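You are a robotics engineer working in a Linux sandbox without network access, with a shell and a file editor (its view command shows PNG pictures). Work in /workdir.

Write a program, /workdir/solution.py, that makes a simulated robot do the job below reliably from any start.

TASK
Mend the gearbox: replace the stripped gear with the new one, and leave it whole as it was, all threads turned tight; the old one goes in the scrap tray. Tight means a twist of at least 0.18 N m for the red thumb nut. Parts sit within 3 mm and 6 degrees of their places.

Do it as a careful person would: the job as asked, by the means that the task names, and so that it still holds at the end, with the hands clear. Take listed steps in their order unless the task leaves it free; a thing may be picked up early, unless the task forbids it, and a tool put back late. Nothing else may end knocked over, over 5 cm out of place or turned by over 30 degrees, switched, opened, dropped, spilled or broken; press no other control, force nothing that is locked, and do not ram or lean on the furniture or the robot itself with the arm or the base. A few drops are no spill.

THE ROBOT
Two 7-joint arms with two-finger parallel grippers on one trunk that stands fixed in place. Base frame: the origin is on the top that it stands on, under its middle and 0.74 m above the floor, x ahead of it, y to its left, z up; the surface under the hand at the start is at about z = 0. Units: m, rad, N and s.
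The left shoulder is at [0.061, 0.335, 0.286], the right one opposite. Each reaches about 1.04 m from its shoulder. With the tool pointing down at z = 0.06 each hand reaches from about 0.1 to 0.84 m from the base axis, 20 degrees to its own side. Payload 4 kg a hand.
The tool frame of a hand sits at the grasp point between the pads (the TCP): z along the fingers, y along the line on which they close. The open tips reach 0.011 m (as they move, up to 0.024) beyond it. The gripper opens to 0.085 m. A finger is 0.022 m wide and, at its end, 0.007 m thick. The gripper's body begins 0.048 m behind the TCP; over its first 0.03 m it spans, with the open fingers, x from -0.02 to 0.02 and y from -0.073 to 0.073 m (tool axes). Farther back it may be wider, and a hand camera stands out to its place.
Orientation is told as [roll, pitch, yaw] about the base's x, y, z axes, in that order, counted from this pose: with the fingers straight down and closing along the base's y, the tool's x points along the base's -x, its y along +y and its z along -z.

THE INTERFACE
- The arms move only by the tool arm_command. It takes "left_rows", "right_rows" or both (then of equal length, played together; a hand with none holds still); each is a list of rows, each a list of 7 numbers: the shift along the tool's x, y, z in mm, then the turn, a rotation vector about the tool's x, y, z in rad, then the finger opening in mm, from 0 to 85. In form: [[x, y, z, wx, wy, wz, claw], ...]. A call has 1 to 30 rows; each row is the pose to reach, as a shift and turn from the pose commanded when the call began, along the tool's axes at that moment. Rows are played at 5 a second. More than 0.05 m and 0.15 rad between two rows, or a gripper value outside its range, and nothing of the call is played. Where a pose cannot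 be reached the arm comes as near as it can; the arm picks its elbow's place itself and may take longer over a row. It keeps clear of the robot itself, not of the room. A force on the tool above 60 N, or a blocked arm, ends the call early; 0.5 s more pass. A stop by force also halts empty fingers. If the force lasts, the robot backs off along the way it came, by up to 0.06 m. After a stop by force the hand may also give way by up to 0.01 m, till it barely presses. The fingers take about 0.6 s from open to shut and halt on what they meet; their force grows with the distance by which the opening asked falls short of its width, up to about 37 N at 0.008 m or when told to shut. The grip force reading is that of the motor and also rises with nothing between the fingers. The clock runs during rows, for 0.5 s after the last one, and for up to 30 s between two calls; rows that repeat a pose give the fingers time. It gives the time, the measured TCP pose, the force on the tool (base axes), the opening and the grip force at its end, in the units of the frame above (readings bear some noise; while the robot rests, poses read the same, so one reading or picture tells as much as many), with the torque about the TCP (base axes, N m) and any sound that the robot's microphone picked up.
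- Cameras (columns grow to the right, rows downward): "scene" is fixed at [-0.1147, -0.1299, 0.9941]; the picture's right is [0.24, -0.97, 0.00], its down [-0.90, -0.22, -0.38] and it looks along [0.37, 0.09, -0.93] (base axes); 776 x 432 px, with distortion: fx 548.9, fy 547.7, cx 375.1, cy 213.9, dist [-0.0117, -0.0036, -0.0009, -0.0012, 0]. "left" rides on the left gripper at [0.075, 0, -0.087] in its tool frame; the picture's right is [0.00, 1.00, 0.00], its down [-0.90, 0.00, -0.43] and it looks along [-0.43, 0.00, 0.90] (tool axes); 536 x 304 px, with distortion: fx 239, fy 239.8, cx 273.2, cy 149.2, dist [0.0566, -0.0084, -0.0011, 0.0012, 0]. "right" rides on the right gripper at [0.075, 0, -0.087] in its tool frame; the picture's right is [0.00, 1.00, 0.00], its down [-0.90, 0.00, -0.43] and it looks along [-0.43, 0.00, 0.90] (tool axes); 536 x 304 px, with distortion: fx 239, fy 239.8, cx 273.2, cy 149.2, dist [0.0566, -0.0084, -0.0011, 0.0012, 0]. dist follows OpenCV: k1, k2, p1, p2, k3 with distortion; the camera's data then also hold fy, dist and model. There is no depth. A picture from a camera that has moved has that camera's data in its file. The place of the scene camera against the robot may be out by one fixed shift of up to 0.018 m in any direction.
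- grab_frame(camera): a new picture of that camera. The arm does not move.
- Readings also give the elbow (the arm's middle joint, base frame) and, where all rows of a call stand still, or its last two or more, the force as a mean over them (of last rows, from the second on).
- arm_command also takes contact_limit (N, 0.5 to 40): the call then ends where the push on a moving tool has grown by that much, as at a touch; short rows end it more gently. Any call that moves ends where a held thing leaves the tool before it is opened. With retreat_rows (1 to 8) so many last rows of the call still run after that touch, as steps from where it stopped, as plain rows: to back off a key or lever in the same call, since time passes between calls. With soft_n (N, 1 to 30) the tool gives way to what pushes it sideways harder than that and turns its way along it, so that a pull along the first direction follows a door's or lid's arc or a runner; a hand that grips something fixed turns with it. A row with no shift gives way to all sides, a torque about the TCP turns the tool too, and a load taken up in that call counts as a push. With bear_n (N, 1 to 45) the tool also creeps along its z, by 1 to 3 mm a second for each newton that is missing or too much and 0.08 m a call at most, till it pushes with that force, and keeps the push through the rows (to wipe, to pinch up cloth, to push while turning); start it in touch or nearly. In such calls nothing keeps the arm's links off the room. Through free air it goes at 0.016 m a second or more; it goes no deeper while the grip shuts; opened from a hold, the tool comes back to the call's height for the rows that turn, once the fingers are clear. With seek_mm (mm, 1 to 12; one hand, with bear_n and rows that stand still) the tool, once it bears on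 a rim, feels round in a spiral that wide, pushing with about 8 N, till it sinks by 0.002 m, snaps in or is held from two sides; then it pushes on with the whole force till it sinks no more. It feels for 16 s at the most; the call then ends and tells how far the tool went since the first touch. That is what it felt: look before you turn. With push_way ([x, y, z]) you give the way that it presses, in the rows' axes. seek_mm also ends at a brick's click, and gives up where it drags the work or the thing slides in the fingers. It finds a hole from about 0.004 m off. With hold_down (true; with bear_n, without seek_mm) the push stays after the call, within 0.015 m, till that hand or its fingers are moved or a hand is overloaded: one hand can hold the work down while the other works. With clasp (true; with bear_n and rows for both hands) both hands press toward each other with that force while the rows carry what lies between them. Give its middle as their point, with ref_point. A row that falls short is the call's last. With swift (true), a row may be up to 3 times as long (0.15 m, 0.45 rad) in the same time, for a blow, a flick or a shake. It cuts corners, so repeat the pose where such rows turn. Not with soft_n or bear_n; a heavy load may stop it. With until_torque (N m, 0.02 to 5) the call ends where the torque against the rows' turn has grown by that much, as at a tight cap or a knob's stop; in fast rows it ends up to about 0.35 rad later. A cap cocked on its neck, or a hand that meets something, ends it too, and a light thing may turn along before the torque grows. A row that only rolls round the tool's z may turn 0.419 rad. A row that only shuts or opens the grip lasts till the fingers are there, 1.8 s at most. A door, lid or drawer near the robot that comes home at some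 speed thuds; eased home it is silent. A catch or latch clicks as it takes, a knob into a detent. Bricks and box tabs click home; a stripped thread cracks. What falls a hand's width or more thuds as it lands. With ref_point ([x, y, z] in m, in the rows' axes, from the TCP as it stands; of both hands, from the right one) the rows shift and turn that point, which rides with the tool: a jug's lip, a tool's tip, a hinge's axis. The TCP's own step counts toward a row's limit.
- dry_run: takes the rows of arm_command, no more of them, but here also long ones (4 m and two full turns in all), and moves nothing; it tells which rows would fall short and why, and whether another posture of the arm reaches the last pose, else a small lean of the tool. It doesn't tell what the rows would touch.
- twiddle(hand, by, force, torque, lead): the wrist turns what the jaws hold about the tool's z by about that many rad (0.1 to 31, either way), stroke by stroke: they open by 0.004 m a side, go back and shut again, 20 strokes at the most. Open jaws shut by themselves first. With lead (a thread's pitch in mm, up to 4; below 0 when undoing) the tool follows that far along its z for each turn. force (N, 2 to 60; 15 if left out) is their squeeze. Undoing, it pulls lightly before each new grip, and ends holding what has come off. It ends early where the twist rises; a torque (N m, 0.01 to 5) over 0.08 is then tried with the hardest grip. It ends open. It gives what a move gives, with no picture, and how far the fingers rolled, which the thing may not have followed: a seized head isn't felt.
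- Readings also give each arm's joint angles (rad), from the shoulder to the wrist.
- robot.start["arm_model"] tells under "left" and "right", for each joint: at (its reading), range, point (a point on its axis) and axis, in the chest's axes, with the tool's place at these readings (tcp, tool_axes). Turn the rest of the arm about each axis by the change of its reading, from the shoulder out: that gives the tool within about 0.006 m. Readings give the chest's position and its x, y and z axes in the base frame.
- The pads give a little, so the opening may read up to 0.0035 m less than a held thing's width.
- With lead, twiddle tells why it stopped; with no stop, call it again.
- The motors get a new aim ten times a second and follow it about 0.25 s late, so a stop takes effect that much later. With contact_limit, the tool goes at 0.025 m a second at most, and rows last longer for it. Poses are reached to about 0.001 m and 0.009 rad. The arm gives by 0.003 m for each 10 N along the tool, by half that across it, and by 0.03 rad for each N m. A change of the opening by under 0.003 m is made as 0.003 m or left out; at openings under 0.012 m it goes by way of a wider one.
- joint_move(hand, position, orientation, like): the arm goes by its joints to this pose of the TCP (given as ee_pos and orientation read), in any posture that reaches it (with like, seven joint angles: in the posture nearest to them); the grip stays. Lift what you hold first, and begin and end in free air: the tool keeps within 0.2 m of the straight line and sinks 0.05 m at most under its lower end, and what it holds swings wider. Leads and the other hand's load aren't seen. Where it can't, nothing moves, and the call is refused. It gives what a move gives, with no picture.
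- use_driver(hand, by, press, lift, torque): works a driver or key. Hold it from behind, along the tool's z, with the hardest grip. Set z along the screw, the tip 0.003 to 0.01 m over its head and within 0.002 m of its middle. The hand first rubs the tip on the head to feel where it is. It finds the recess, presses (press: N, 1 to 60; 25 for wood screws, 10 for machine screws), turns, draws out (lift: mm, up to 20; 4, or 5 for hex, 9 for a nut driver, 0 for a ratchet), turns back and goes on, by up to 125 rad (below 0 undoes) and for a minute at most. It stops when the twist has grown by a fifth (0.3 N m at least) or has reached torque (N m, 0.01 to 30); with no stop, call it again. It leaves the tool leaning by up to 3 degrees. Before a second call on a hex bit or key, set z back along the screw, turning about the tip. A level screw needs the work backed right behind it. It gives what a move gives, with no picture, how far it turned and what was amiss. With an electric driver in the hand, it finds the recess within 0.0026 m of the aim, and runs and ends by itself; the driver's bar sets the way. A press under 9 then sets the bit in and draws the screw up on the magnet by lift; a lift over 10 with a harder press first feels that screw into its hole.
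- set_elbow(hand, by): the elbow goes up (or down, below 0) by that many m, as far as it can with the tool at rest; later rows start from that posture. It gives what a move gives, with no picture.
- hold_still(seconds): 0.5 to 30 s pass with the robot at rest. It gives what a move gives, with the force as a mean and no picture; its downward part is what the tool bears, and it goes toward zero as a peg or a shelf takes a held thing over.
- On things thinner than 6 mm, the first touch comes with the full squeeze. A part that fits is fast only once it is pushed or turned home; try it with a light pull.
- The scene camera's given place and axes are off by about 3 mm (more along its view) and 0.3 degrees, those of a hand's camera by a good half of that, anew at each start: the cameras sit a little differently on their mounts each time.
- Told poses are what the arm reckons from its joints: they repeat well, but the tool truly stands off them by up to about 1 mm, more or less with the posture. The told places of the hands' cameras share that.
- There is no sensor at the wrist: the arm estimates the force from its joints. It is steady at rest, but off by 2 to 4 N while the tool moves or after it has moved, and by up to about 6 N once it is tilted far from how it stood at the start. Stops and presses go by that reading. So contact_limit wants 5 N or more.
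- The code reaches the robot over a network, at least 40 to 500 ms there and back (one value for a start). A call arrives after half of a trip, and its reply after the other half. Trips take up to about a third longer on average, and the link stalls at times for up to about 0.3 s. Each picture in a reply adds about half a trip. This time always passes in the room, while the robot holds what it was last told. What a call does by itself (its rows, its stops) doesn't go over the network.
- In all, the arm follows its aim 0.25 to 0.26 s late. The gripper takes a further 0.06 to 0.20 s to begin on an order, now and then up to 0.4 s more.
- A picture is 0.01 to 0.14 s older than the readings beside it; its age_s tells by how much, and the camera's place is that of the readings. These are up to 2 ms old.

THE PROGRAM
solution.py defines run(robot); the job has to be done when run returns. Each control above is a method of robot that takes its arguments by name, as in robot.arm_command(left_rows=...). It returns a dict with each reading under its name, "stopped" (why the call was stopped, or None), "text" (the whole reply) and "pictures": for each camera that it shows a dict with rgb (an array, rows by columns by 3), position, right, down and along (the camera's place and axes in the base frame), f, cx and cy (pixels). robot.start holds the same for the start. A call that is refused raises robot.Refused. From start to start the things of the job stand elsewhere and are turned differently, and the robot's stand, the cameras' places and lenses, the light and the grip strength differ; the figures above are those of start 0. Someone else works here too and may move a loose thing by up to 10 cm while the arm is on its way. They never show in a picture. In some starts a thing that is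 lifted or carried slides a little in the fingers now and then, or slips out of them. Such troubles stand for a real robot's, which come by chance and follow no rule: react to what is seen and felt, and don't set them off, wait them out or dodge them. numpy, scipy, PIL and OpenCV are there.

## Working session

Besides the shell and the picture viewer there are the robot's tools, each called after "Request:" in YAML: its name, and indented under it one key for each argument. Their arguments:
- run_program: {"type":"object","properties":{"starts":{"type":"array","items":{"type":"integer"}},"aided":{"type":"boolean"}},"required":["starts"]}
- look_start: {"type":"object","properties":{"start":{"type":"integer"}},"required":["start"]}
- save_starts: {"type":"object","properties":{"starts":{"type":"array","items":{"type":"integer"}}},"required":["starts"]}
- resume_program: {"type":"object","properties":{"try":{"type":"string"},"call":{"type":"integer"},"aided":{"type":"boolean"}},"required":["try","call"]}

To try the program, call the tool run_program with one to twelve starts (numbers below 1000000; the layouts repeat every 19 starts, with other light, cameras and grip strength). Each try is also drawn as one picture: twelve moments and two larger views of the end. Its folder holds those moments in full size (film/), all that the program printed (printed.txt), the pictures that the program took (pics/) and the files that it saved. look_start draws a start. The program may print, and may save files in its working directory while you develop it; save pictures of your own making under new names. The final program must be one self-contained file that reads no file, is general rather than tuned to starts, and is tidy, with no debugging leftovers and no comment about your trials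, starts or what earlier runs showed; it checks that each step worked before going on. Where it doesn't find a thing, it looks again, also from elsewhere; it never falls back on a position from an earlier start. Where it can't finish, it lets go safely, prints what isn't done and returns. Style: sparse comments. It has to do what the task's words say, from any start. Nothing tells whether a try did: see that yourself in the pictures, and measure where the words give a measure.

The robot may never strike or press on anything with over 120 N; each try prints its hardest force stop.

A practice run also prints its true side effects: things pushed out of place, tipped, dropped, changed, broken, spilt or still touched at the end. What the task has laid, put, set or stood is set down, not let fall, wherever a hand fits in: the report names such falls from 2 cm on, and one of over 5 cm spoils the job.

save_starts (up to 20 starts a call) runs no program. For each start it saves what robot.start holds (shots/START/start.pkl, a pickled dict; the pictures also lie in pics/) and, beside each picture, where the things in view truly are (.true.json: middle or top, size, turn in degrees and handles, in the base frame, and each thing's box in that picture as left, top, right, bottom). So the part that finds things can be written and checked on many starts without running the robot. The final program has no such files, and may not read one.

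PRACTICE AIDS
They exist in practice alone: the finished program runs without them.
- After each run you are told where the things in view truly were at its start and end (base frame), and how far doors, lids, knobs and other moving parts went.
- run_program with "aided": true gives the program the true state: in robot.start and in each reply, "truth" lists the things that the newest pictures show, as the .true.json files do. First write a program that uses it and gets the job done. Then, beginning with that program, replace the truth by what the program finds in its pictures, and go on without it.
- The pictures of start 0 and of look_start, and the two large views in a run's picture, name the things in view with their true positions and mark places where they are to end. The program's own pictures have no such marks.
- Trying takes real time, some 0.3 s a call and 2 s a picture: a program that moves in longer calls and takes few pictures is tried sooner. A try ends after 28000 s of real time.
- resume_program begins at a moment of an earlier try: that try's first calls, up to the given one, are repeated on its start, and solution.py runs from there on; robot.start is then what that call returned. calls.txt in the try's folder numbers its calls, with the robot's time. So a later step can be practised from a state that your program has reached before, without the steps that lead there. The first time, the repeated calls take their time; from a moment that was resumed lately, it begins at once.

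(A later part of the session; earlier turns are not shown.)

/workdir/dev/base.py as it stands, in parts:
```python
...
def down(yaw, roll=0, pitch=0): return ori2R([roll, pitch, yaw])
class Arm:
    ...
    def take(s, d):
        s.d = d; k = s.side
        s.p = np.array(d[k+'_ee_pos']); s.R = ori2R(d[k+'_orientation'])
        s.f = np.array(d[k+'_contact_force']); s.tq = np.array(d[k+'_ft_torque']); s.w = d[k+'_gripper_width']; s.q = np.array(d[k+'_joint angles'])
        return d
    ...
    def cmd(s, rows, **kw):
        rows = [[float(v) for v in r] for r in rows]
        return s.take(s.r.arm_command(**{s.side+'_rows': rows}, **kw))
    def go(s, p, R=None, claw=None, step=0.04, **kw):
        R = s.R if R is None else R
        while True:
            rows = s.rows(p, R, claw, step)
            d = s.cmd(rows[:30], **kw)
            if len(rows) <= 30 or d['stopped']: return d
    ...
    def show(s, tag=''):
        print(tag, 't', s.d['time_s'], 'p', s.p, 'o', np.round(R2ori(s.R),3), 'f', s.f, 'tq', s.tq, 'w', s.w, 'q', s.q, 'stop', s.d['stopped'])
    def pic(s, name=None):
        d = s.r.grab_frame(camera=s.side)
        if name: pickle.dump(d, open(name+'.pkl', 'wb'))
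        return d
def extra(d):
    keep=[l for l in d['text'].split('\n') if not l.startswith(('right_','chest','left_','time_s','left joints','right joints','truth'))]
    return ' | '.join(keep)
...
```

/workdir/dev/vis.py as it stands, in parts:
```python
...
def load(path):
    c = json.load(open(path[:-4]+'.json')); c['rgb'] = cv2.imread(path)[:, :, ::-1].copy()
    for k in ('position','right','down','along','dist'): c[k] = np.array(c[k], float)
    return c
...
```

View /workdir/pics/t.png

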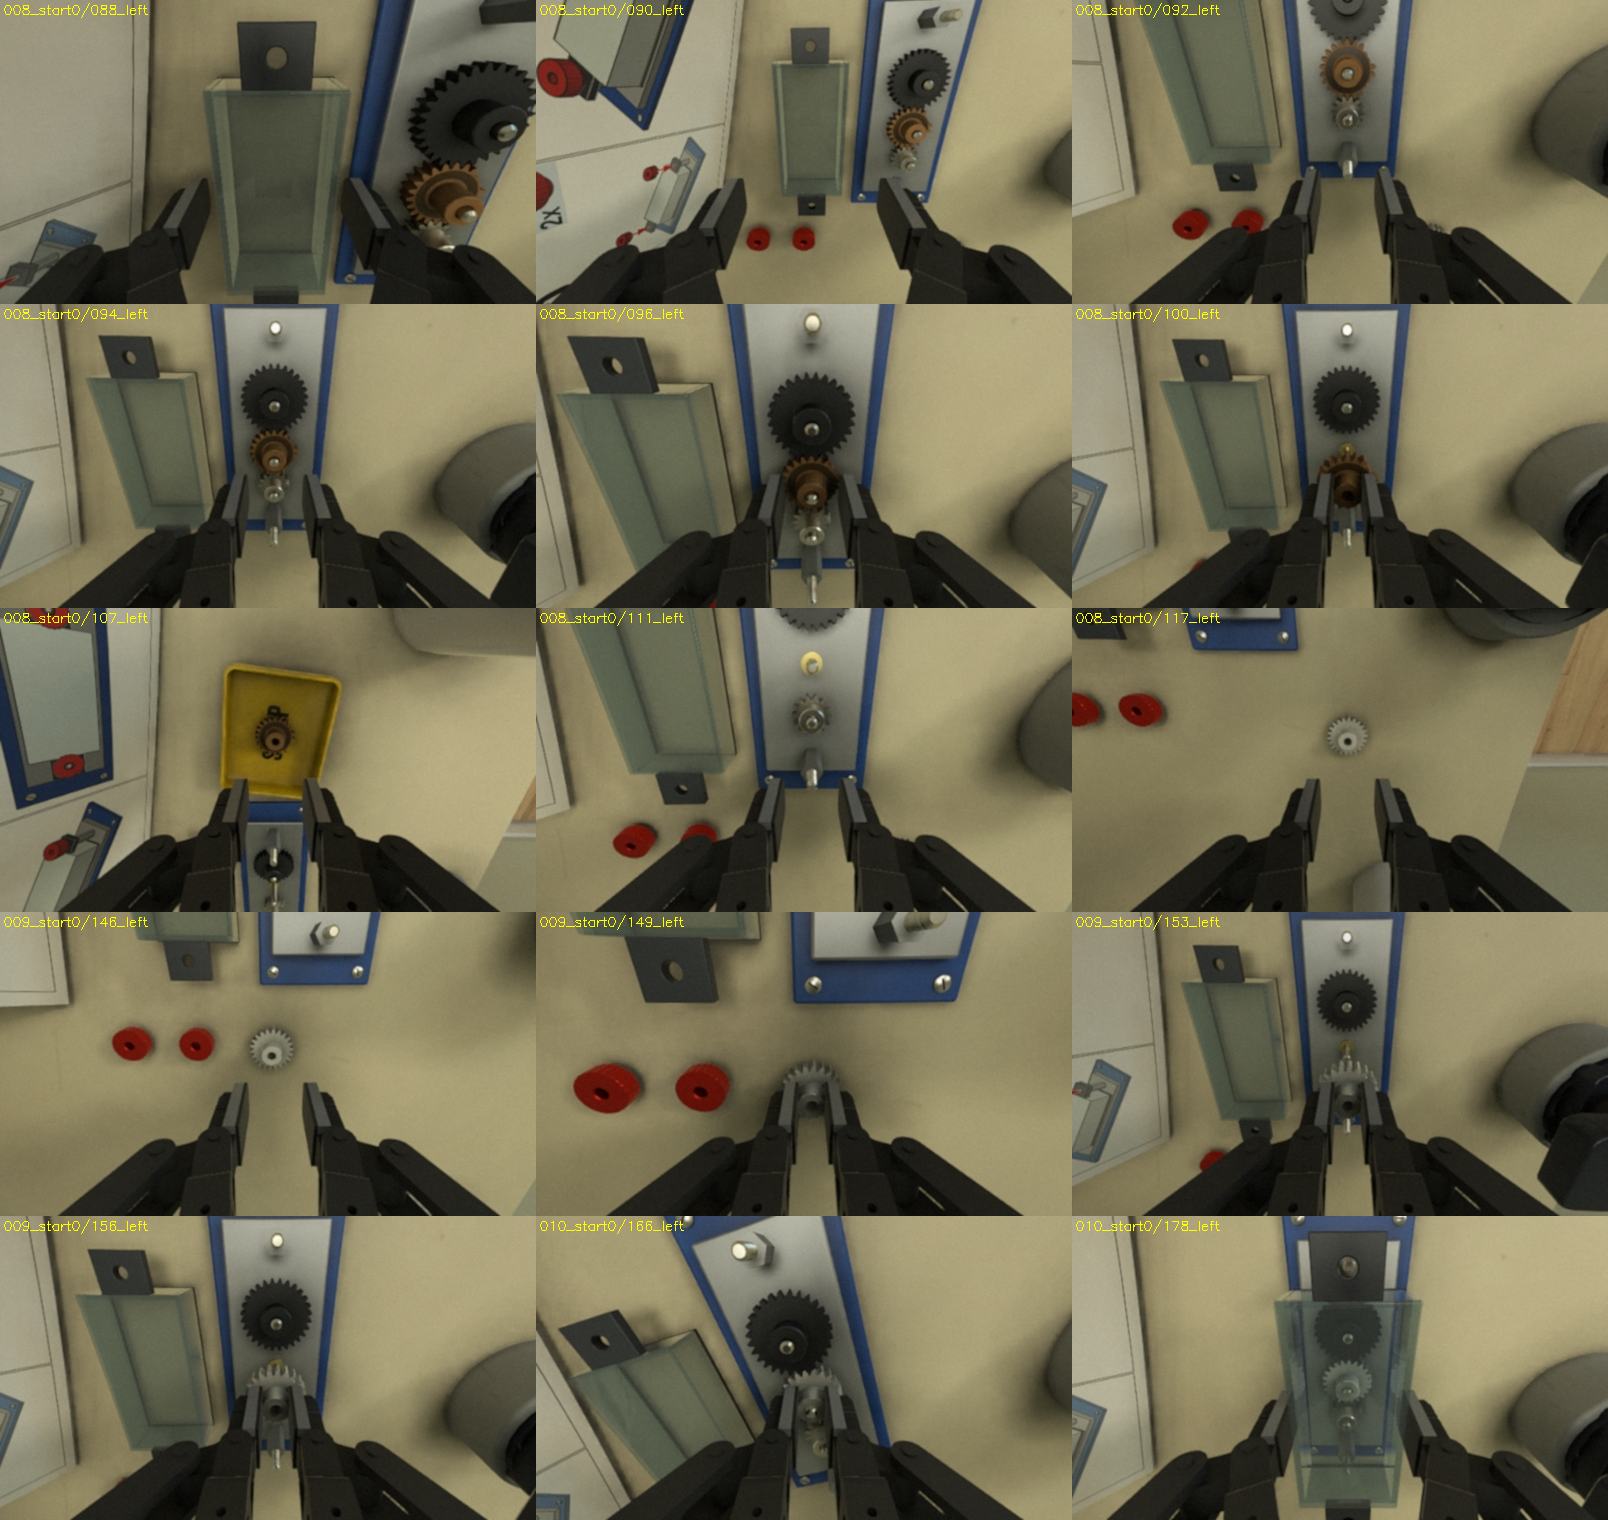

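```bash
cd /workdir; python3 - <<'E'
import pickle,numpy as np
np.set_printoptions(suppress=True,precision=3,linewidth=200)
d=pickle.load(open('shots/0/start.pkl','rb'))
m=d['arm_model']
for s in m:
    print(s, {k:(v if k!='joints' else None) for k,v in m[s].items()} if isinstance(m[s],dict) else m[s])
    if isinstance(m[s],dict):
        for j in m[s].get('joints',[]): print('  ',j)
for s in range(19):
    d=pickle.load(open(f'shots/{s}/start.pkl','rb'))
    print(s,d['left_ee_pos'],np.round(d['left_orientation'][2],2),np.round(d['left_joint angles'][6],2),d['right_ee_pos'],np.round(d['right_orientation'][2],2),np.round(d['right_joint angles'],2))
E
cut -c1-260 runs/009_start0/printed.txt | head -14; cut -c1-330 runs/003_start1/printed.txt | head -12; cut -c1-300 runs/011_start0/printed.txt | tail -12
```

```text
left {'at': [0.11362, 0.40788, -0.57823, 1.52367, 0.22829, 1.2781, 2.42095], 'range': [[-3.05433, 3.05433], [-2.19911, 2.19911], [-3.05433, 3.05433], [0.03491, 2.53073], [-3.05433, 3.05433], [-2.04204, 2.04204], [-3.05433, 3.05433]], 'point': [[0.06, 0.33, -0.1283], [0.0606, 0.3353, 0.0], [0.1443, 0.3322, 0.1932], [0.2234, 0.3178, 0.3877], [0.3696, 0.1812, 0.3289], [0.4457, 0.1142, 0.2983], [0.4455, 0.114, 0.1309]], 'axis': [[0.0, 0.0, -1.0], [0.1133, 0.9936, 0.0], [0.3941, -0.045, 0.918], [0.5934, 0.7751, -0.2168], [0.7196, -0.6316, -0.2886], [0.6596, 0.7516, -0.0002], [-0.0002, -0.0001, -1.0]], 'slides': [False, False, False, False, False, False, False], 'tcp': [0.4455, 0.114, -0.0112], 'tool_axes': [[-1.0, -0.0003, 0.0002], [-0.0003, 1.0, -0.0001], [-0.0002, -0.0001, -1.0]]}
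right {'at': [0.51191, 0.47839, 0.89518, 1.56242, -0.38345, 1.28509, -2.70299], 'range': [[-3.05433, 3.05433], [-2.19911, 2.19911], [-3.05433, 3.05433], [0.03491, 2.53073], [-3.05433, 3.05433], [-2.04204, 2.04204], [-3.05433, 3.05433]], 'point': [[0.06, -0.33, -0.1283], [0.0626, -0.3347, 0.0], [0.1502, -0.2928, 0.1868], [0.2365, -0.2397, 0.3713], [0.4197, -0.3188, 0.3105], [0.5119, -0.3617, 0.2808], [0.5122, -0.3616, 0.1134]], 'axis': [[0.0, 0.0, 1.0], [-0.4899, 0.8718, 0.0], [-0.4014, -0.2255, -0.8877], [0.2975, 0.8846, -0.3592], [-0.8696, 0.4064, 0.2804], [0.4233, 0.906, -0.0002], [-0.0013, 0.0008, 1.0]], 'slides': [False, False, False, False, False, False, False], 'tcp': [0.5123, -0.3618, -0.0287], 'tool_axes': [[-1.0, -0.0016, -0.0013], [-0.0015, 1.0, -0.0008], [0.0013, -0.0008, -1.0]]}
0 [0.4455, 0.1141, 0.2746] 0.0 2.42 [0.5124, -0.3618, 0.2572] 0.0 [ 0.51  0.48  0.9   1.56 -0.38  1.28 -2.7 ]
1 [0.4566, -0.0565, 0.3661] 0.0 2.39 [0.4423, -0.598, 0.3239] 0.0 [-0.28  0.4   0.52  1.35 -0.2   1.45 -2.35]
2 [0.5427, -0.0387, 0.2912] 0.0 2.43 [0.3744, -0.534, 0.3664] 0.0 [-0.13  0.15  0.54  1.52 -0.08  1.49 -2.47]
3 [0.4595, 0.0068, 0.3665] 0.0 2.33 [0.4679, -0.5683, 0.3149] -0.0 [-0.1   0.44  0.69  1.35 -0.28  1.45 -2.37]
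4 [0.4396, 0.1344, 0.2616] 0.0 2.46 [0.4696, -0.2742, 0.2915] -0.0 [-0.68  0.66 -1.43  1.57  0.65  1.49  2.37]
5 [0.4591, 0.0257, 0.3664] 0.0 2.44 [0.3695, -0.2735, 0.3356] 0.0 [ 2.06 -0.56  1.25  1.78  0.52  1.56  2.28]
6 [0.541, 0.0504, 0.2852] 0.0 2.48 [0.4694, -0.3562, 0.3057] 0.0 [ 0.8   0.46  1.31  1.6  -0.44  1.43 -2.59]
7 [0.4548, 0.0664, 0.3664] 0.0 2.45 [0.3579, -0.2886, 0.3643] 0.0 [ 1.96 -0.54  1.16  1.73  0.49  1.64  2.32]
8 [0.4442, 0.1192, 0.3078] 0.0 2.45 [0.473, -0.2689, 0.3266] 0.0 [-0.65  0.6  -1.39  1.46  0.58  1.56  2.44]
9 [0.4476, 0.1063, 0.2807] 0.0 2.42 [0.4097, -0.2092, 0.3513] 0.0 [-0.58  0.36 -1.28  1.54  0.35  1.5   2.44]
10 [0.4593, -0.0007, 0.3665] 0.0 2.45 [0.4181, -0.3472, 0.3063] 0.0 [ 2.04 -0.72  1.34  1.74  0.7   1.58  2.38]
11 [0.4549, 0.0662, 0.3672] 0.0 2.45 [0.4284, -0.3339, 0.2633] 0.0 [-2.24 -0.81 -1.36  1.77 -0.78  1.59 -2.19]
12 [0.359, 0.1118, 0.365] 0.0 2.45 [0.4246, -0.1784, 0.314] -0.0 [-0.2   0.3  -0.8   1.57  0.22  1.36  2.52]
13 [0.4594, -0.0023, 0.3667] 0.0 2.37 [0.495, -0.5665, 0.2615] 0.0 [-0.14  0.51  0.59  1.4  -0.28  1.32 -2.4 ]
14 [0.4588, -0.0313, 0.3661] -0.0 2.44 [0.4449, -0.5752, 0.311] 0.0 [-0.25  0.37  0.48  1.42 -0.17  1.39 -2.41]
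15 [0.4516, -0.0883, 0.3135] 0.0 2.26 [0.463, -0.5933, 0.2925] -0.0 [-0.25  0.45  0.53  1.37 -0.22  1.38 -2.37]
16 [0.4581, 0.0343, 0.3658] 0.0 2.45 [0.3877, -0.5095, 0.3263] 0.0 [-0.03  0.16  0.57  1.64 -0.09  1.36 -2.53]
17 [0.4572, -0.046, 0.3666] 0.0 2.4 [0.435, -0.4514, 0.2746] 0.0 [ 0.46  0.34  1.05  1.71 -0.31  1.27 -2.48]
18 [0.5192, 0.1588, 0.2706] 0.0 2.55 [0.4819, -0.2497, 0.3246] 0.0 [-0.51  0.5  -1.13  1.43  0.45  1.49  2.53]
park t 525.4 p [0.4604 0.169  0.45  ] o [0.005 0.002 1.564] f [ 0.4 -0.8 -0.7] tz -0.02 w 0.0301 g 0.0 
[-0.243  0.588 -1.41   1.005  0.625  1.951  0.705] [0.279, 0.3949, 0.639]
 t 535.5 p [0.1586 0.0798 0.3312] o [-0.003  0.002 -3.14 ] f [ 1.5 -1.2  1.1] tz -0.16 w 0.0851 g 0.1 
[ 1.176  0.276 -0.211  1.464  0.059  1.405 -1.388] [0.109, -0.2281, 0.6909]
 t 537.4 p [0.1126 0.1236 0.0991] o [ 0.002  0.    -3.14 ] f [1.  0.1 1.5] tz -0.03 w 0.0294 g 0.1 
hub t 540.6 p [0.1114 0.1251 0.0365] o [-0.002  0.     3.133] f [0.  1.3 0.6] tz -0.11 w 0.0147 g 31.7 
 t 544.9 p [0.22   0.1056 0.0365] o [-0.002  0.     3.133] f [ 1.3 -1.5  0.9] tz -0.06 w 0.0147 g 30.9 stopped in row 6 (right hand): the force on the tool changed by as much as was asked; the commanded pose now lies on the row's line, as far along as the tool
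park t 558.0 p [ 0.2007 -0.7485  0.3718] o [-0.003  0.002  0.004] f [ 0.2 -0.2  0.5] tz -0.03 w 0.0301 g 0.1 
 t 562.6 p [0.2181 0.1045 0.1006] o [0.003 0.    1.578] f [ 1.7  0.9 -0.3] tz 0.0 w 0.0301 g 0.1 
   T [('new gear', [0.221, 0.105, 0.01], -160.0, 0)]
hub t 564.9 p [0.221  0.1047 0.0355] o [0.003 0.    1.571] f [ 1.9 -0.8  0.1] tz -0.14 w 0.0147 g 29.9 
 t 569.5 p [ 0.1909 -0.0348  0.0799] o [ 0.002 -0.005  1.571] f [ 1.1  0.7 -1.2] tz 0.0 w 0.0147 g 30.8 
   T [('new gear', [0.191, -0.034, 0.054], -160.0, 0)]
in t 572.0 p [ 0.1901 -0.0349  0.0608] o [ 0.002 -0.003  1.571] f [ 2.2  0.1 -1.1] tz -0.11 w 0.0147 g 30.6 stopped in row 8 (left hand): the force on the tool changed by as much as was asked; the commanded pose now lies on the row's line, as far along as the 
 t 3.9 p [0.22   0.0508 0.3706] o [0.    0.    1.572] f [-0.9  1.4  1. ] tq [-0.28 -0.32  0.06] w 0.085 q [ 1.168  0.017  0.124  1.639 -0.002  1.485  0.525] stop None
 t 5.0 p [0.1796 0.0499 0.3302] o [-1.000e-03  0.000e+00  1.569e+00] f [-0.3  1.9  0.6] tq [-0.45 -0.2  -0.02] w 0.085 q [ 1.218 -0.007  0.052  1.792  0.003  1.356  0.405] stop None
 t 6.8 p [ 0.1798 -0.1506  0.3296] o [ 0.    -0.005  1.569] f [0.2 3.4 0.2] tq [-0.72  0.1  -0.01] w 0.085 q [ 1.361  0.45   0.063  1.203 -0.024  1.494  0.269] stop None
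[(1.107, 0.34, ''), (1.091, 0.1, ''), (1.079, 0.2, ''), (1.066, 0.22, ''), (1.056, 0.25, ''), (1.045, 0.19, ''), (1.033, 0.12, ''), (1.023, 0.24, ''), (1.007, 0.24, ''), (0.998, 0.28, '')] 78.0
[(0.948, 0.39, ''), (0.892, 0.03, ''), (0.84, 0.04, ''), (0.791, 0.18, '')] 78.0
 t 862.1 p [0.19   0.0237 0.0703] o [ 0.     0.    -0.503] f [ 1.4 -0.6 -1.6] tz -0.05 w 0.0365 g 0.0 
[ 0.511  0.695 -0.937  2.18   0.897  0.721  1.571] [0.295, 0.2071, 0.6119]
stroke t 866.0 p [0.1899 0.0232 0.0686] o [ 0.004  0.    -2.779] f [ 3.1  0.4 -1.2] tz 0.0 w 0.0253 g 35.3 
[ 1.77   0.588  0.834  2.227 -0.764  0.635 -0.735] [0.0202, 0.096, 0.6329] -117.0
back t 870.4 p [0.1902 0.0225 0.071 ] o [ 0.    -0.004 -0.501] f [ 1.3  1.6 -1. ] tz -0.04 w 0.0358 g 0.0 
[ 0.438  0.784 -1.089  2.176  1.011  0.834  1.452] [0.3289, 0.214, 0.5878] -117.0
stroke t 874.7 p [0.1901 0.023  0.0716] o [ 0.005 -0.003 -2.777] f [ 1.5 -0.5 -1.5] tz 0.02 w 0.0259 g 36.3 
[ 1.702  0.548  0.737  2.224 -0.679  0.599 -0.822] [0.0382, 0.1079, 0.6431] 112.0
back t 878.9 p [0.1901 0.0226 0.0718] o [-0.005 -0.002 -0.503] f [ 1.3 -0.8 -0.5] tz -0.02 w 0.0355 g 0.0 
[ 0.412  0.815 -1.138  2.176  1.04   0.869  1.426] [0.3411, 0.218, 0.5789] 111.0
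```

```bash
cd /workdir; sed -n 125,145p runs/009_start0/calls.txt | cut -c1-150; cat > dev/e10.py <<'E'
def run(robot):
    L = Arm(robot, 'left'); L.claw=5
    Y=down(1.571)
    for dx,dy in [(0,0),(1,0),(-1,0),(0,1),(0,-1),(2,0),(-2,0),(0,2),(0,-2),(3,0),(-3,0),(0,3),(0,-3),(0,0)]:
        P=np.array([0.19+dx/1000,-0.034+dy/1000,0.077])
        L.go(P,Y); L.go(P,Y); p0=L.p.copy()
        L.go([*P[:2],0.052], Y, step=0.003, contact_limit=8)
        t=[(t['centre'],t['tilt']) for t in L.pic()['truth'] if 'new' in t['name']]
        print(dx,dy,p0,L.p,L.f,bool(L.d['stopped']),t)
        L.go([*L.p[:2],0.077],Y,step=0.006)
    print([L.take(robot.hold_still(seconds=0.5))['left_ft_torque'][2] for i in range(10)])
    print([L.take(robot.hold_still(seconds=2))['left_ft_torque'][2] for i in range(6)])
    print(L.d['text'])
E
cat dev/base.py dev/e10.py > solution.py
```

```text
125 562.7 s grab_frame
126 563.8 s arm_command
127 564.9 s arm_command
128 565.0 s grab_frame
129 566.2 s arm_command
130 567.6 s arm_command
131 567.7 s grab_frame
132 568.7 s arm_command
133 569.5 s arm_command
134 569.7 s grab_frame
135 572.0 s arm_command
136 572.2 s grab_frame
137 573.7 s arm_command
138 573.8 s grab_frame
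139 575.4 s arm_command
140 575.5 s grab_frame
141 577.0 s arm_command
142 577.1 s grab_frame
```

Request:
resume_program:
  try: "009_start0"
  call: 134
  aided: true

```text
start 0: the program ran to its end; ended at 671 s after 86 calls; force stops 0; side effects: gearbox idler is still touched; picture: runs/013_start0/film.png
truly, at the start (base frame, m): steel pinion middle [0.19, -0.007, 0.024], turned -77.0 degrees; drive gear middle [0.19, -0.072, 0.024], turned -84.0 degrees; new gear middle [0.112, 0.124, 0.01], turned -161.0 degrees; gearbox cover middle [0.19, -0.045, 0.028], turned -90.0 degrees; red thumb nut middle [0.19, 0.023, 0.05], turned -90.0 degrees; red thumb nut middle [0.19, -0.113, 0.05], turned -90.0 degrees; stripped gear middle [0.19, -0.034, 0.024], turned -90.0 degrees; scrap tray top [0.188, -0.22, 0.004], turned -98.0 degrees; leaflet middle [0.411, -0.157, 0.133], turned -105.0 degrees; leaflet middle [0.524, -0.655, 0.133], turned -90.0 degrees; red card box left lid wing middle [0.292, -0.558, 0.002], turned to 0.0 degrees (shut 90.0, open 0.0); red card box lid flap middle [0.362, -0.655, 0.002], turned to 0.0 degrees (shut 90.0, open 0.0); scrap tray middle [0.188, -0.22, 0.011], turned -98.0 degrees; red card box left back ear middle [0.212, -0.548, 0.002], turned to 0.0 degrees (shut 90.0, open 0.0); red card box lid middle [0.29, -0.655, 0.002], turned to -0.0 degrees (shut 90.0, open 0.0)
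truly, at the end (base frame, m): steel pinion middle [0.19, -0.007, 0.024], turned -76.0 degrees; drive gear middle [0.19, -0.072, 0.024], turned -83.0 degrees; new gear middle [0.19, -0.034, 0.052], turned -158.0 degrees; gearbox cover middle [0.272, -0.03, 0.016], turned -90.0 degrees; red thumb nut middle [0.28, 0.099, 0.008], turned 92.0 degrees; red thumb nut middle [0.33, 0.1, 0.008], turned 89.0 degrees; stripped gear middle [0.188, -0.221, 0.014], turned -90.0 degrees; scrap tray top [0.188, -0.22, 0.004], turned -98.0 degrees; scrap tray middle [0.188, -0.22, 0.011], turned -98.0 degrees; leaflet middle [0.411, -0.157, 0.133], turned -105.0 degrees; red card box right back ear middle [0.212, -0.762, 0.002], turned to 0.0 degrees (shut 90.0, open 0.0); red card box right side middle [0.13, -0.762, 0.002], turned to 0.0 degrees (shut 90.0, open 0.0); red card box right lid wing middle [0.292, -0.752, 0.002], turned to 0.0 degrees (shut 90.0, open 0.0); red card box back wall middle [0.213, -0.655, 0.002], turned to -0.0 degrees (shut 90.0, open 0.0); red card box middle [0.13, -0.655, 0.002], turned -90.0 degrees; red card box lid middle [0.29, -0.655, 0.002], turned to -0.0 degrees (shut 90.0, open 0.0)
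truly, parts that move: red card box left lid wing turns from 90 (shut) to 0 (open) degrees: 0 at the start, 0 to 0 on the way, 0 at the end; red card box lid flap turns from 90 (shut) to 0 (open) degrees: 0 at the start, 0 to 0 on the way, 0 at the end; red card box left back ear turns from 90 (shut) to 0 (open) degrees: 0 at the start, 0 to 0 on the way, 0 at the end; red card box lid turns from 90 (shut) to 0 (open) degrees: -0 at the start, -0 to -0 on the way, -0 at the end; red card box right back ear turns from 90 (shut) to 0 (open) degrees: 0 at the start, 0 to 0 on the way, 0 at the end; red card box right side turns from 90 (shut) to 0 (open) degrees: 0 at the start, 0 to 0 on the way, 0 at the end; red card box right lid wing turns from 90 (shut) to 0 (open) degrees: 0 at the start, 0 to 0 on the way, 0 at the end; red card box back wall turns from 90 (shut) to 0 (open) degrees: -0 at the start, -0 to -0 on the way, -0 at the end
0 0 [ 0.1894 -0.0339  0.0761] [ 0.1903 -0.0348  0.0526] [ 0.1 -2.6  1.5] False [([0.19, -0.034, 0.027], 0)]
1 0 [ 0.1916 -0.0344  0.078 ] [ 0.1903 -0.035   0.0512] [-1.  -2.2  1.4] False [([0.19, -0.035, 0.026], 2)]
-1 0 [ 0.188  -0.0345  0.0761] [ 0.1899 -0.0348  0.0555] [ 3.4 -3.   1.8] True [([0.19, -0.034, 0.03], 2)]
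0 1 [ 0.1906 -0.033   0.0768] [ 0.1899 -0.0346  0.0603] [ 1.9 -2.8 -0.6] True [([0.19, -0.034, 0.035], 3)]
0 -1 [ 0.1902 -0.0354  0.0776] [ 0.1903 -0.0348  0.0521] [0.8 0.9 0.9] False [([0.19, -0.035, 0.027], 2)]
2 0 [ 0.1925 -0.0337  0.0777] [ 0.1911 -0.0344  0.0719] [ 0.7 -0.9 -0.6] True [([0.191, -0.034, 0.047], 2)]
-2 0 [ 0.1878 -0.034   0.0776] [ 0.1898 -0.0348  0.0526] [ 4.7 -1.   2. ] False [([0.19, -0.035, 0.027], 2)]
0 2 [ 0.1902 -0.0317  0.0765] [ 0.1904 -0.0315  0.0728] [2.  0.9 0. ] True [([0.19, -0.031, 0.048], 1)]
0 -2 [ 0.1901 -0.0361  0.0765] [ 0.1902 -0.0351  0.0527] [-0.1  0.8  0. ] False [([0.19, -0.035, 0.028], 1)]
3 0 [ 0.1927 -0.0336  0.077 ] [ 0.193  -0.0344  0.0731] [0.6 0.  0.7] True [([0.193, -0.034, 0.048], 1)]
-3 0 [ 0.1865 -0.0342  0.0767] [ 0.1871 -0.0336  0.0732] [ 1.3 -0.3 -0.1] True [([0.187, -0.033, 0.048], 1)]
0 3 [ 0.1902 -0.0308  0.0774] [ 0.1891 -0.0313  0.073 ] [2.2 0.6 0.1] True [([0.189, -0.031, 0.048], 1)]
0 -3 [ 0.1892 -0.0367  0.0768] [ 0.1901 -0.0358  0.0715] [ 1.4 -0.4 -0.9] True [([0.19, -0.035, 0.047], 1)]
0 0 [ 0.1896 -0.0338  0.0769] [ 0.1901 -0.0349  0.052 ] [-0.1 -1.7  1.5] False [([0.19, -0.034, 0.027], 1)]
[0.07, 0.07, 0.07, 0.07, 0.07, 0.07, 0.08, 0.07, 0.07, 0.07]
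[0.06, 0.06, 0.06, 0.06, 0.05, 0.05]
time_s: 670.6
left_ee_pos: [0.1902, -0.0348, 0.0767]
left_orientation: [0.0, -0.005, 1.569]
left_contact_force: [1.5, 0.2, -0.8]
left_mean force: [1.47, 0.18, -0.82]
left_ft_torque: [-0.06, 0.1, 0.05]
left_gripper_width: 0.0147
left_grip_force: 30.3
left_joint angles: [0.705, 0.681, -0.759, 1.998, 0.695, 0.745, -0.321]
left_elbow: [0.264, 0.1659, 0.6161]
right_ee_pos: [0.2004, -0.7486, 0.372]
right_orientation: [-0.004, 0.002, 0.003]
right_contact_force: [0.2, -0.3, 0.6]
right_mean force: [0.17, -0.28, 0.55]
right_ft_torque: [-0.07, 0.23, -0.04]
right_gripper_width: 0.0301
right_grip_force: 0.1
right_joint angles: [-0.604, 0.403, 1.023, 1.307, -0.34, 1.609, -1.566]
right_elbow: [0.1951, -0.4339, 0.6711]
chest position: [0.0, 0.0001, 0.2858]
chest axes: [[1.0, 0.0, 0.0], [0.0, 1.0, 0.0], [0.0, 0.0, 1.0]]
```

```bash
cd /workdir; cut -c1-250 runs/010_start0/printed.txt | tail -16; cat > dev/e11.py <<'E'
def run(robot):
    L = Arm(robot, 'left'); L.claw=10
    Y=down(1.571)
    def T(): return [(t['centre'],t['yaw'],t['tilt']) for t in L.pic()['truth'] if 'nut' in t['name'] and t['centre'][0]<0.25]
    for dx,dy in [(0,0),(1,0),(-1,0),(0,1),(0,-1),(2,0),(-2,0),(0,2),(0,-2),(3,0),(-3,0),(0,3),(0,-3),(0,0)]:
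        P=np.array([0.19+dx/1000,0.023+dy/1000,0.088])
        L.go(P,Y); L.go(P,Y); p0=L.p.copy()
        L.go([*P[:2],0.072], Y, step=0.003, contact_limit=8)
        print(dx,dy,p0,L.p,L.f,bool(L.d['stopped']),end=' ')
        L.cmd([[0,0,0,0,0,0,10]]*3, bear_n=5); print(L.p,L.f,T())
        L.go([*L.p[:2],0.088],Y,step=0.006,contact_limit=10)
        if L.d['stopped']: print('held',L.p,L.f); break
    L.go([0.19,0.023,0.088],down(3.0)); L.go([0.19,0.023,0.072], step=0.003, contact_limit=8)
    L.cmd([[0,0,0,0,0,0,10]]*3, bear_n=5); L.show('bear')
    for k in range(4):
        L.cmd([[0,0,0,0,0,0.25*i,10] for i in range(1,4)], bear_n=4); L.show('turn'); print(T())
        L.cmd([[0,0,-1.5,0,0,0,10],[0,0,-3,0,0,0,10],[0,0,-4.5,0,0,0,10],[0,0,-4.5,0,0,0,10],[0,0,-4.5,0,0,0,10]]); L.show('pull'); print(T())
        L.cmd([[0,0,3.5,0,0,0,10]]); L.show('back')
E
cat dev/base.py dev/e11.py > solution.py
```

```text
   T [('gearbox ', [0.191, -0.046, 0.028], -90.0, 0)]
   T [('gearbox ', [0.19, -0.045, 0.028], -90.0, 0)]
 t 605.1 p [0.1903 0.0225 0.0901] o [-0.002  0.     1.564] f [ 0.2 -0.2 -0.4] tz -0.04 w 0.0259 g 36.9 
   T [('red thum', [0.19, 0.023, 0.07], 92.0, 0), ('red thum', [0.33, 0.1, 0.008], 89.0, 0)]
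nut t 607.8 p [0.1904 0.0225 0.0765] o [0.002 0.002 1.575] f [ 1.4 -0.4  0.5] tz -0.02 w 0.0259 g 36.4 stopped in row 9 (left hand): the force on the tool changed by as much as was asked; the commanded pose now lies on the row's line, as far along as
   T [('red thum', [0.19, 0.023, 0.056], 92.0, 0), ('red thum', [0.33, 0.1, 0.008], 89.0, 0)]
bear t 609.2 p [0.1904 0.0226 0.0765] o [0.002 0.004 1.575] f [ 2.  -2.   2.9] tz -0.04 w 0.0259 g 35.7 
   T [('red thum', [0.19, 0.023, 0.056], 92.0, 0), ('red thum', [0.33, 0.1, 0.008], 89.0, 0)]
turn t 612.5 p [0.1899 0.023  0.0762] o [ 0.003  0.003 -0.028] f [0.6 0.2 6.7] tz 0.01 w 0.0259 g 36.1 
   T [('red thum', [0.19, 0.023, 0.056], 0.0, 0), ('red thum', [0.33, 0.1, 0.008], 89.0, 0)]
tw t 673.2 p [0.1902 0.0239 0.0748] o [ 0.005  0.007 -2.126] f [ 1.5  0.2 -1. ] tz -0.01 w 0.0387 g 0.1 fingers rolled: 14.661 | strokes: 6
   T [('red thum', [0.19, 0.023, 0.054], -117.0, 0), ('red thum', [0.33, 0.1, 0.008], 89.0, 0)]
tw t 745.3 p [0.1899 0.0232 0.072 ] o [ 0.003 -0.003 -1.951] f [ 1.1 -0.3 -0.1] tz -0.08 w 0.0387 g 0.1 fingers rolled: 15.533 | strokes: 6
   T [('red thum', [0.19, 0.023, 0.051], 75.0, 0), ('red thum', [0.33, 0.1, 0.008], 89.0, 0)]
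tw t 784.9 p [0.1899 0.0234 0.0711] o [-0.005 -0.004 -0.794] f [ 1.5 -0.6 -0.1] tz -0.18 w 0.0384 g 0.0 fingers rolled: 5.62 | strokes: 4 | stopped: the twist at the wrist rose to the torque asked for
   T [('red thum', [0.19, 0.023, 0.051], 90.0, 0), ('red thum', [0.33, 0.1, 0.008], 89.0, 0)]
```

Request:
resume_program:
  try: "010_start0"
  call: 170
  aided: true

```text
start 0: the program ran to its end; ended at 636 s after 29 calls; force stops 0; side effects: gearbox nut is still touched; picture: runs/014_start0/film.png
truly, at the start (base frame, m): steel pinion middle [0.19, -0.007, 0.024], turned -77.0 degrees; drive gear middle [0.19, -0.072, 0.024], turned -84.0 degrees; new gear middle [0.112, 0.124, 0.01], turned -161.0 degrees; gearbox cover middle [0.19, -0.045, 0.028], turned -90.0 degrees; red thumb nut middle [0.19, 0.023, 0.05], turned -90.0 degrees; red thumb nut middle [0.19, -0.113, 0.05], turned -90.0 degrees; stripped gear middle [0.19, -0.034, 0.024], turned -90.0 degrees; scrap tray top [0.188, -0.22, 0.004], turned -98.0 degrees; leaflet middle [0.411, -0.157, 0.133], turned -105.0 degrees; leaflet middle [0.524, -0.655, 0.133], turned -90.0 degrees; red card box left lid wing middle [0.292, -0.558, 0.002], turned to 0.0 degrees (shut 90.0, open 0.0); red card box lid flap middle [0.362, -0.655, 0.002], turned to 0.0 degrees (shut 90.0, open 0.0); scrap tray middle [0.188, -0.22, 0.011], turned -98.0 degrees; red card box left back ear middle [0.212, -0.548, 0.002], turned to 0.0 degrees (shut 90.0, open 0.0); red card box lid middle [0.29, -0.655, 0.002], turned to -0.0 degrees (shut 90.0, open 0.0)
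truly, at the end (base frame, m): steel pinion middle [0.19, -0.007, 0.024], turned -76.0 degrees; drive gear middle [0.19, -0.072, 0.024], turned -83.0 degrees; new gear middle [0.19, -0.034, 0.024], turned -176.0 degrees; gearbox cover middle [0.19, -0.045, 0.028], turned -90.0 degrees; red thumb nut middle [0.19, 0.023, 0.056], turned -14.0 degrees; stripped gear middle [0.188, -0.221, 0.014], turned -90.0 degrees; scrap tray top [0.188, -0.22, 0.004], turned -98.0 degrees; scrap tray middle [0.188, -0.22, 0.011], turned -98.0 degrees; leaflet middle [0.411, -0.157, 0.133], turned -105.0 degrees; red card box right back ear middle [0.212, -0.762, 0.002], turned to 0.0 degrees (shut 90.0, open 0.0); red card box right side middle [0.13, -0.762, 0.002], turned to 0.0 degrees (shut 90.0, open 0.0); red card box right lid wing middle [0.292, -0.752, 0.002], turned to 0.0 degrees (shut 90.0, open 0.0); red card box back wall middle [0.213, -0.655, 0.002], turned to -0.0 degrees (shut 90.0, open 0.0); red card box middle [0.13, -0.655, 0.002], turned -90.0 degrees; red card box lid middle [0.29, -0.655, 0.002], turned to -0.0 degrees (shut 90.0, open 0.0); tyre pack middle [0.102, -0.875, 0.011], turned 5.0 degrees
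truly, parts that move: red card box left lid wing turns from 90 (shut) to 0 (open) degrees: 0 at the start, 0 to 0 on the way, 0 at the end; red card box lid flap turns from 90 (shut) to 0 (open) degrees: 0 at the start, 0 to 0 on the way, 0 at the end; red card box left back ear turns from 90 (shut) to 0 (open) degrees: 0 at the start, 0 to 0 on the way, 0 at the end; red card box lid turns from 90 (shut) to 0 (open) degrees: -0 at the start, -0 to -0 on the way, -0 at the end; red card box right back ear turns from 90 (shut) to 0 (open) degrees: 0 at the start, 0 to 0 on the way, 0 at the end; red card box right side turns from 90 (shut) to 0 (open) degrees: 0 at the start, 0 to 0 on the way, 0 at the end; red card box right lid wing turns from 90 (shut) to 0 (open) degrees: 0 at the start, 0 to 0 on the way, 0 at the end; red card box back wall turns from 90 (shut) to 0 (open) degrees: -0 at the start, -0 to -0 on the way, -0 at the end
0 0 [0.1901 0.0229 0.0882] [0.19   0.0224 0.0762] [0.7 0.3 1.8] True [0.19   0.0224 0.0762] [ 1.3 -1.2  4. ] [([0.19, 0.023, 0.056], 92.0, 0)]
held [0.19   0.0224 0.0762] [ 0.9  0.6 -0.2]
bear t 617.6 p [0.1893 0.0231 0.0767] o [-0.004  0.     3.004] f [1.1 1.5 5.5] tz -0.01 w 0.0253 g 34.1 
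turn t 619.3 p [0.1896 0.0236 0.0766] o [-0.005 -0.003  2.257] f [1.3 0.9 6.5] tz -0.15 w 0.0253 g 34.3 
[([0.19, 0.023, 0.056], 116.0, 0)]
pull t 621.2 p [0.1896 0.0236 0.0766] o [-0.003 -0.003  2.259] f [ 1.8 -1.6 -9.5] tz -0.16 w 0.0253 g 34.4 
[([0.19, 0.023, 0.056], 116.0, 0)]
back t 622.2 p [0.1896 0.0236 0.0766] o [-0.003 -0.003  2.259] f [0.8 1.  2.4] tz -0.14 w 0.0253 g 33.6 
turn t 624.0 p [0.1901 0.0236 0.0765] o [-0.007 -0.005  1.51 ] f [3.6 1.2 2.9] tz -0.02 w 0.0253 g 33.4 
[([0.19, 0.023, 0.056], 73.0, 0)]
pull t 625.9 p [0.1901 0.0236 0.0765] o [-0.005 -0.005  1.501] f [ 4.5 -1.4 -8.2] tz 0.0 w 0.0253 g 33.8 
[([0.19, 0.023, 0.056], 72.0, 0)]
back t 626.9 p [0.1901 0.0236 0.0765] o [-0.005 -0.005  1.501] f [4.  0.4 0.2] tz 0.0 w 0.0253 g 34.6 
turn t 628.7 p [0.1906 0.0235 0.0767] o [-0.002 -0.005  0.756] f [3.4 1.3 3.1] tz 0.01 w 0.0253 g 34.5 
[([0.19, 0.023, 0.056], 29.0, 0)]
pull t 630.5 p [0.1906 0.0235 0.0767] o [ 0.002 -0.003  0.754] f [ 4.2 -0.8 -7.4] tz 0.01 w 0.0253 g 33.6 
[([0.19, 0.023, 0.056], 29.0, 0)]
back t 631.6 p [0.1906 0.0235 0.0767] o [ 0.    -0.003  0.754] f [3.8 0.9 0.8] tz 0.01 w 0.0253 g 33.7 
turn t 633.3 p [0.1909 0.023  0.0763] o [ 0.005 -0.004  0.004] f [ 5.  -0.5  1.7] tz -0.07 w 0.0253 g 33.6 
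[([0.19, 0.023, 0.056], -14.0, 0)]
pull t 635.2 p [0.1909 0.023  0.0764] o [ 0.004 -0.005  0.004] f [ 5.7 -3.  -8.3] tz -0.12 w 0.0253 g 34.3 
[([0.19, 0.023, 0.056], -14.0, 0)]
back t 636.3 p [0.1909 0.023  0.0763] o [ 0.004 -0.005  0.004] f [ 5.4 -1.3 -0.1] tz -0.12 w 0.0253 g 34.4
```

```bash
cd /workdir; cat > dev/e11.py <<'E'
def run(robot):
    L = Arm(robot, 'left'); L.claw=10
    Y=down(1.571)
    def T(): return [(t['centre'],t['yaw'],t['tilt']) for t in L.pic()['truth'] if 'nut' in t['name'] and t['centre'][0]<0.25]
    for dx,dy in [(1.5,0),(-1.5,0),(0,1.5),(0,-1.5),(2.5,0),(-2.5,0),(0,2.5),(0,-2.5),(3.5,0)]:
        P=np.array([0.19+dx/1000,0.0226+dy/1000,0.088])
        L.go(P,Y); L.go(P,Y); p0=L.p.copy()
        L.go([*P[:2],0.072], Y, step=0.003, contact_limit=8)
        print(dx,dy,p0,L.p,bool(L.d['stopped']),end=' ')
        L.cmd([[0,0,0,0,0,0,10]]*3, bear_n=5); print(L.p,L.f,T())
        L.cmd([[0,0,-1.5,0,0,0,10],[0,0,-3,0,0,0,10],[0,0,-4.5,0,0,0,10],[0,0,-4.5,0,0,0,10],[0,0,-4.5,0,0,0,10]])
        for k in range(8):
            if L.f[2]>-4: break
            L.cmd([[0,0,0,0,0,-0.2,10]]*3); print('   turn',L.p[2],L.f[2],end='')
        print(' k',k)
        L.go([*L.p[:2],0.088],step=0.006)
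E
cat dev/base.py dev/e11.py > solution.py
```

```text
(no output)
```

Request:
resume_program:
  try: "010_start0"
  call: 170
  aided: true

```text
start 0: the program ran to its end; ended at 673 s after 63 calls; force stops 0; side effects: gearbox nut is still touched; picture: runs/015_start0/film.png
truly, at the start (base frame, m): steel pinion middle [0.19, -0.007, 0.024], turned -77.0 degrees; drive gear middle [0.19, -0.072, 0.024], turned -84.0 degrees; new gear middle [0.112, 0.124, 0.01], turned -161.0 degrees; gearbox cover middle [0.19, -0.045, 0.028], turned -90.0 degrees; red thumb nut middle [0.19, 0.023, 0.05], turned -90.0 degrees; red thumb nut middle [0.19, -0.113, 0.05], turned -90.0 degrees; stripped gear middle [0.19, -0.034, 0.024], turned -90.0 degrees; scrap tray top [0.188, -0.22, 0.004], turned -98.0 degrees; leaflet middle [0.411, -0.157, 0.133], turned -105.0 degrees; leaflet middle [0.524, -0.655, 0.133], turned -90.0 degrees; red card box left lid wing middle [0.292, -0.558, 0.002], turned to 0.0 degrees (shut 90.0, open 0.0); red card box lid flap middle [0.362, -0.655, 0.002], turned to 0.0 degrees (shut 90.0, open 0.0); scrap tray middle [0.188, -0.22, 0.011], turned -98.0 degrees; red card box left back ear middle [0.212, -0.548, 0.002], turned to 0.0 degrees (shut 90.0, open 0.0); red card box lid middle [0.29, -0.655, 0.002], turned to -0.0 degrees (shut 90.0, open 0.0)
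truly, at the end (base frame, m): steel pinion middle [0.19, -0.007, 0.024], turned -76.0 degrees; drive gear middle [0.19, -0.072, 0.024], turned -83.0 degrees; new gear middle [0.19, -0.034, 0.024], turned -176.0 degrees; gearbox cover middle [0.19, -0.045, 0.028], turned -90.0 degrees; red thumb nut middle [0.193, 0.023, 0.068], turned 92.0 degrees; red thumb nut middle [0.33, 0.1, 0.008], turned 89.0 degrees; stripped gear middle [0.188, -0.221, 0.014], turned -90.0 degrees; scrap tray top [0.188, -0.22, 0.004], turned -98.0 degrees; scrap tray middle [0.188, -0.22, 0.011], turned -98.0 degrees; leaflet middle [0.411, -0.157, 0.133], turned -105.0 degrees; red card box right back ear middle [0.212, -0.762, 0.002], turned to 0.0 degrees (shut 90.0, open 0.0); red card box right side middle [0.13, -0.762, 0.002], turned to 0.0 degrees (shut 90.0, open 0.0); red card box right lid wing middle [0.292, -0.752, 0.002], turned to 0.0 degrees (shut 90.0, open 0.0); red card box back wall middle [0.213, -0.655, 0.002], turned to -0.0 degrees (shut 90.0, open 0.0); red card box middle [0.13, -0.655, 0.002], turned -90.0 degrees; red card box lid middle [0.29, -0.655, 0.002], turned to -0.0 degrees (shut 90.0, open 0.0)
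truly, parts that move: red card box left lid wing turns from 90 (shut) to 0 (open) degrees: 0 at the start, 0 to 0 on the way, 0 at the end; red card box lid flap turns from 90 (shut) to 0 (open) degrees: 0 at the start, 0 to 0 on the way, 0 at the end; red card box left back ear turns from 90 (shut) to 0 (open) degrees: 0 at the start, 0 to 0 on the way, 0 at the end; red card box lid turns from 90 (shut) to 0 (open) degrees: -0 at the start, -0 to -0 on the way, -0 at the end; red card box right back ear turns from 90 (shut) to 0 (open) degrees: 0 at the start, 0 to 0 on the way, 0 at the end; red card box right side turns from 90 (shut) to 0 (open) degrees: 0 at the start, 0 to 0 on the way, 0 at the end; red card box right lid wing turns from 90 (shut) to 0 (open) degrees: 0 at the start, 0 to 0 on the way, 0 at the end; red card box back wall turns from 90 (shut) to 0 (open) degrees: -0 at the start, -0 to -0 on the way, -0 at the end
1.5 0 [0.191  0.0234 0.0878] [0.1911 0.0223 0.0793] True [0.1912 0.0224 0.0792] [-2.6  0.9  5.7] [([0.191, 0.023, 0.059], 92.0, 0)]
 k 0
-1.5 0 [0.188  0.0226 0.0881] [0.1898 0.0222 0.0779] True [0.1897 0.0228 0.0764] [4.4 1.2 6.8] [([0.19, 0.023, 0.056], 92.0, 0)]
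 k 0
0 1.5 [0.1899 0.0243 0.0878] [0.1901 0.0228 0.0764] True [0.1901 0.0228 0.0764] [ 0.8 -1.9  4. ] [([0.19, 0.023, 0.056], 92.0, 0)]
 k 0
0 -1.5 [0.1911 0.0211 0.0883] [0.19   0.0217 0.0795] True [0.1901 0.0218 0.0794] [1.1 2.1 5.5] [([0.19, 0.022, 0.059], 92.0, 0)]
 k 0
2.5 0 [0.1921 0.0224 0.0879] [0.1926 0.0221 0.0805] True [0.1926 0.022  0.0805] [1.3 0.7 6. ] [([0.192, 0.022, 0.061], 92.0, 0)]
 k 0
-2.5 0 [0.1878 0.0225 0.0883] [0.1873 0.0224 0.0804] True [0.1873 0.0227 0.0804] [1.6 0.7 6.6] [([0.187, 0.023, 0.061], 92.0, 0)]
 k 0
0 2.5 [0.1899 0.0246 0.0885] [0.1906 0.0255 0.0803] True [0.1906 0.0255 0.0803] [0.9 2.  3.3] [([0.191, 0.025, 0.061], 92.0, 0)]
 k 0
0 -2.5 [0.1903 0.02   0.0879] [0.1901 0.0195 0.0803] True [0.1897 0.0205 0.0803] [1.1 0.4 6.2] [([0.19, 0.021, 0.06], 92.0, 1)]
 k 0
3.5 0 [0.1933 0.0229 0.0879] [0.1937 0.0225 0.0803] True [0.1938 0.0225 0.0803] [1.3 1.3 5.1] [([0.194, 0.023, 0.061], 92.0, 0)]
 k 0
```

```bash
cd /workdir; cat > dev/e12.py <<'E'
def run(robot):
    L = Arm(robot, 'left'); R = Arm(robot, 'right')
    T={}
    def note(d):
        for t in d.get('truth',[]):
            if 'centre' in t and t['centre'][1]>-0.45 and 'nut' not in t['name']: T[t['name']]=t
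    note(robot.start)
    L.go([*L.p[:2],0.40]); R.take(L.d); R.go([*R.p[:2],0.40])
    def swing(A,p,yaw):
        s=1 if A.side=='left' else -1
        az=math.atan2(p[1]-0.335*s,p[0]-0.06)
        like=[-s*az,0.2,0,1.5,0,1.45,s*(math.pi-(yaw-az))]
        t0=A.d['time_s']; q0=A.q.copy()
        try: A.take(robot.joint_move(hand=A.side,position=list(p),orientation=[0,0,yaw],like=like))
        except robot.Refused as e: print('refused',e)
        print(A.side,np.round(q0,1),np.round(A.q,1),A.p,round(A.d['time_s']-t0,1),extra(A.d)[:100])
    swing(R,[0.22,-0.70,0.40],1.6)
    L.take(R.d)
    swing(L,[0.20,0.06,0.38],1.571)
    Y=down(1.571)
    for y in (0.07,-0.07,-0.21):
        L.go([0.2,y,0.33],Y); note(L.pic())
        if L.d['stopped'] or 'reach' in L.d['text']: L.show()
    c=np.array(T['gearbox cover']['centre'][:2]); A=c+[0,0.068]; B=c-[0,0.068]
    L.claw=40
    L.go([*c,0.33],Y)
    for p,z,yaw in [(c,0.17,1.571),(B,0.10,1.571),(c,0.10,1.571),(A,0.10,0.5),(A,0.10,2.0),(A,0.10,3.5)]:
        L.go([*p,z],down(yaw)); note(L.pic())
        if L.d['stopped'] or 'reach' in L.d['text']: L.show()
    out=[]
    for yaw in (3.5,2.0,0.5):
        L.go([*A,0.0705],down(yaw),claw=36); L.go([*A,0.0705],down(yaw)); L.cmd([[0,0,0,0,0,0,10]]); L.pic(); out.append((yaw,L.p.tolist())); L.cmd([[0,0,0,0,0,0,36]])
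    L.go([*A,0.10],Y)
    pickle.dump((T,out),open('T.pkl','wb'))
E
cat dev/base.py dev/e12.py > solution.py
```

```text
(no output)
```

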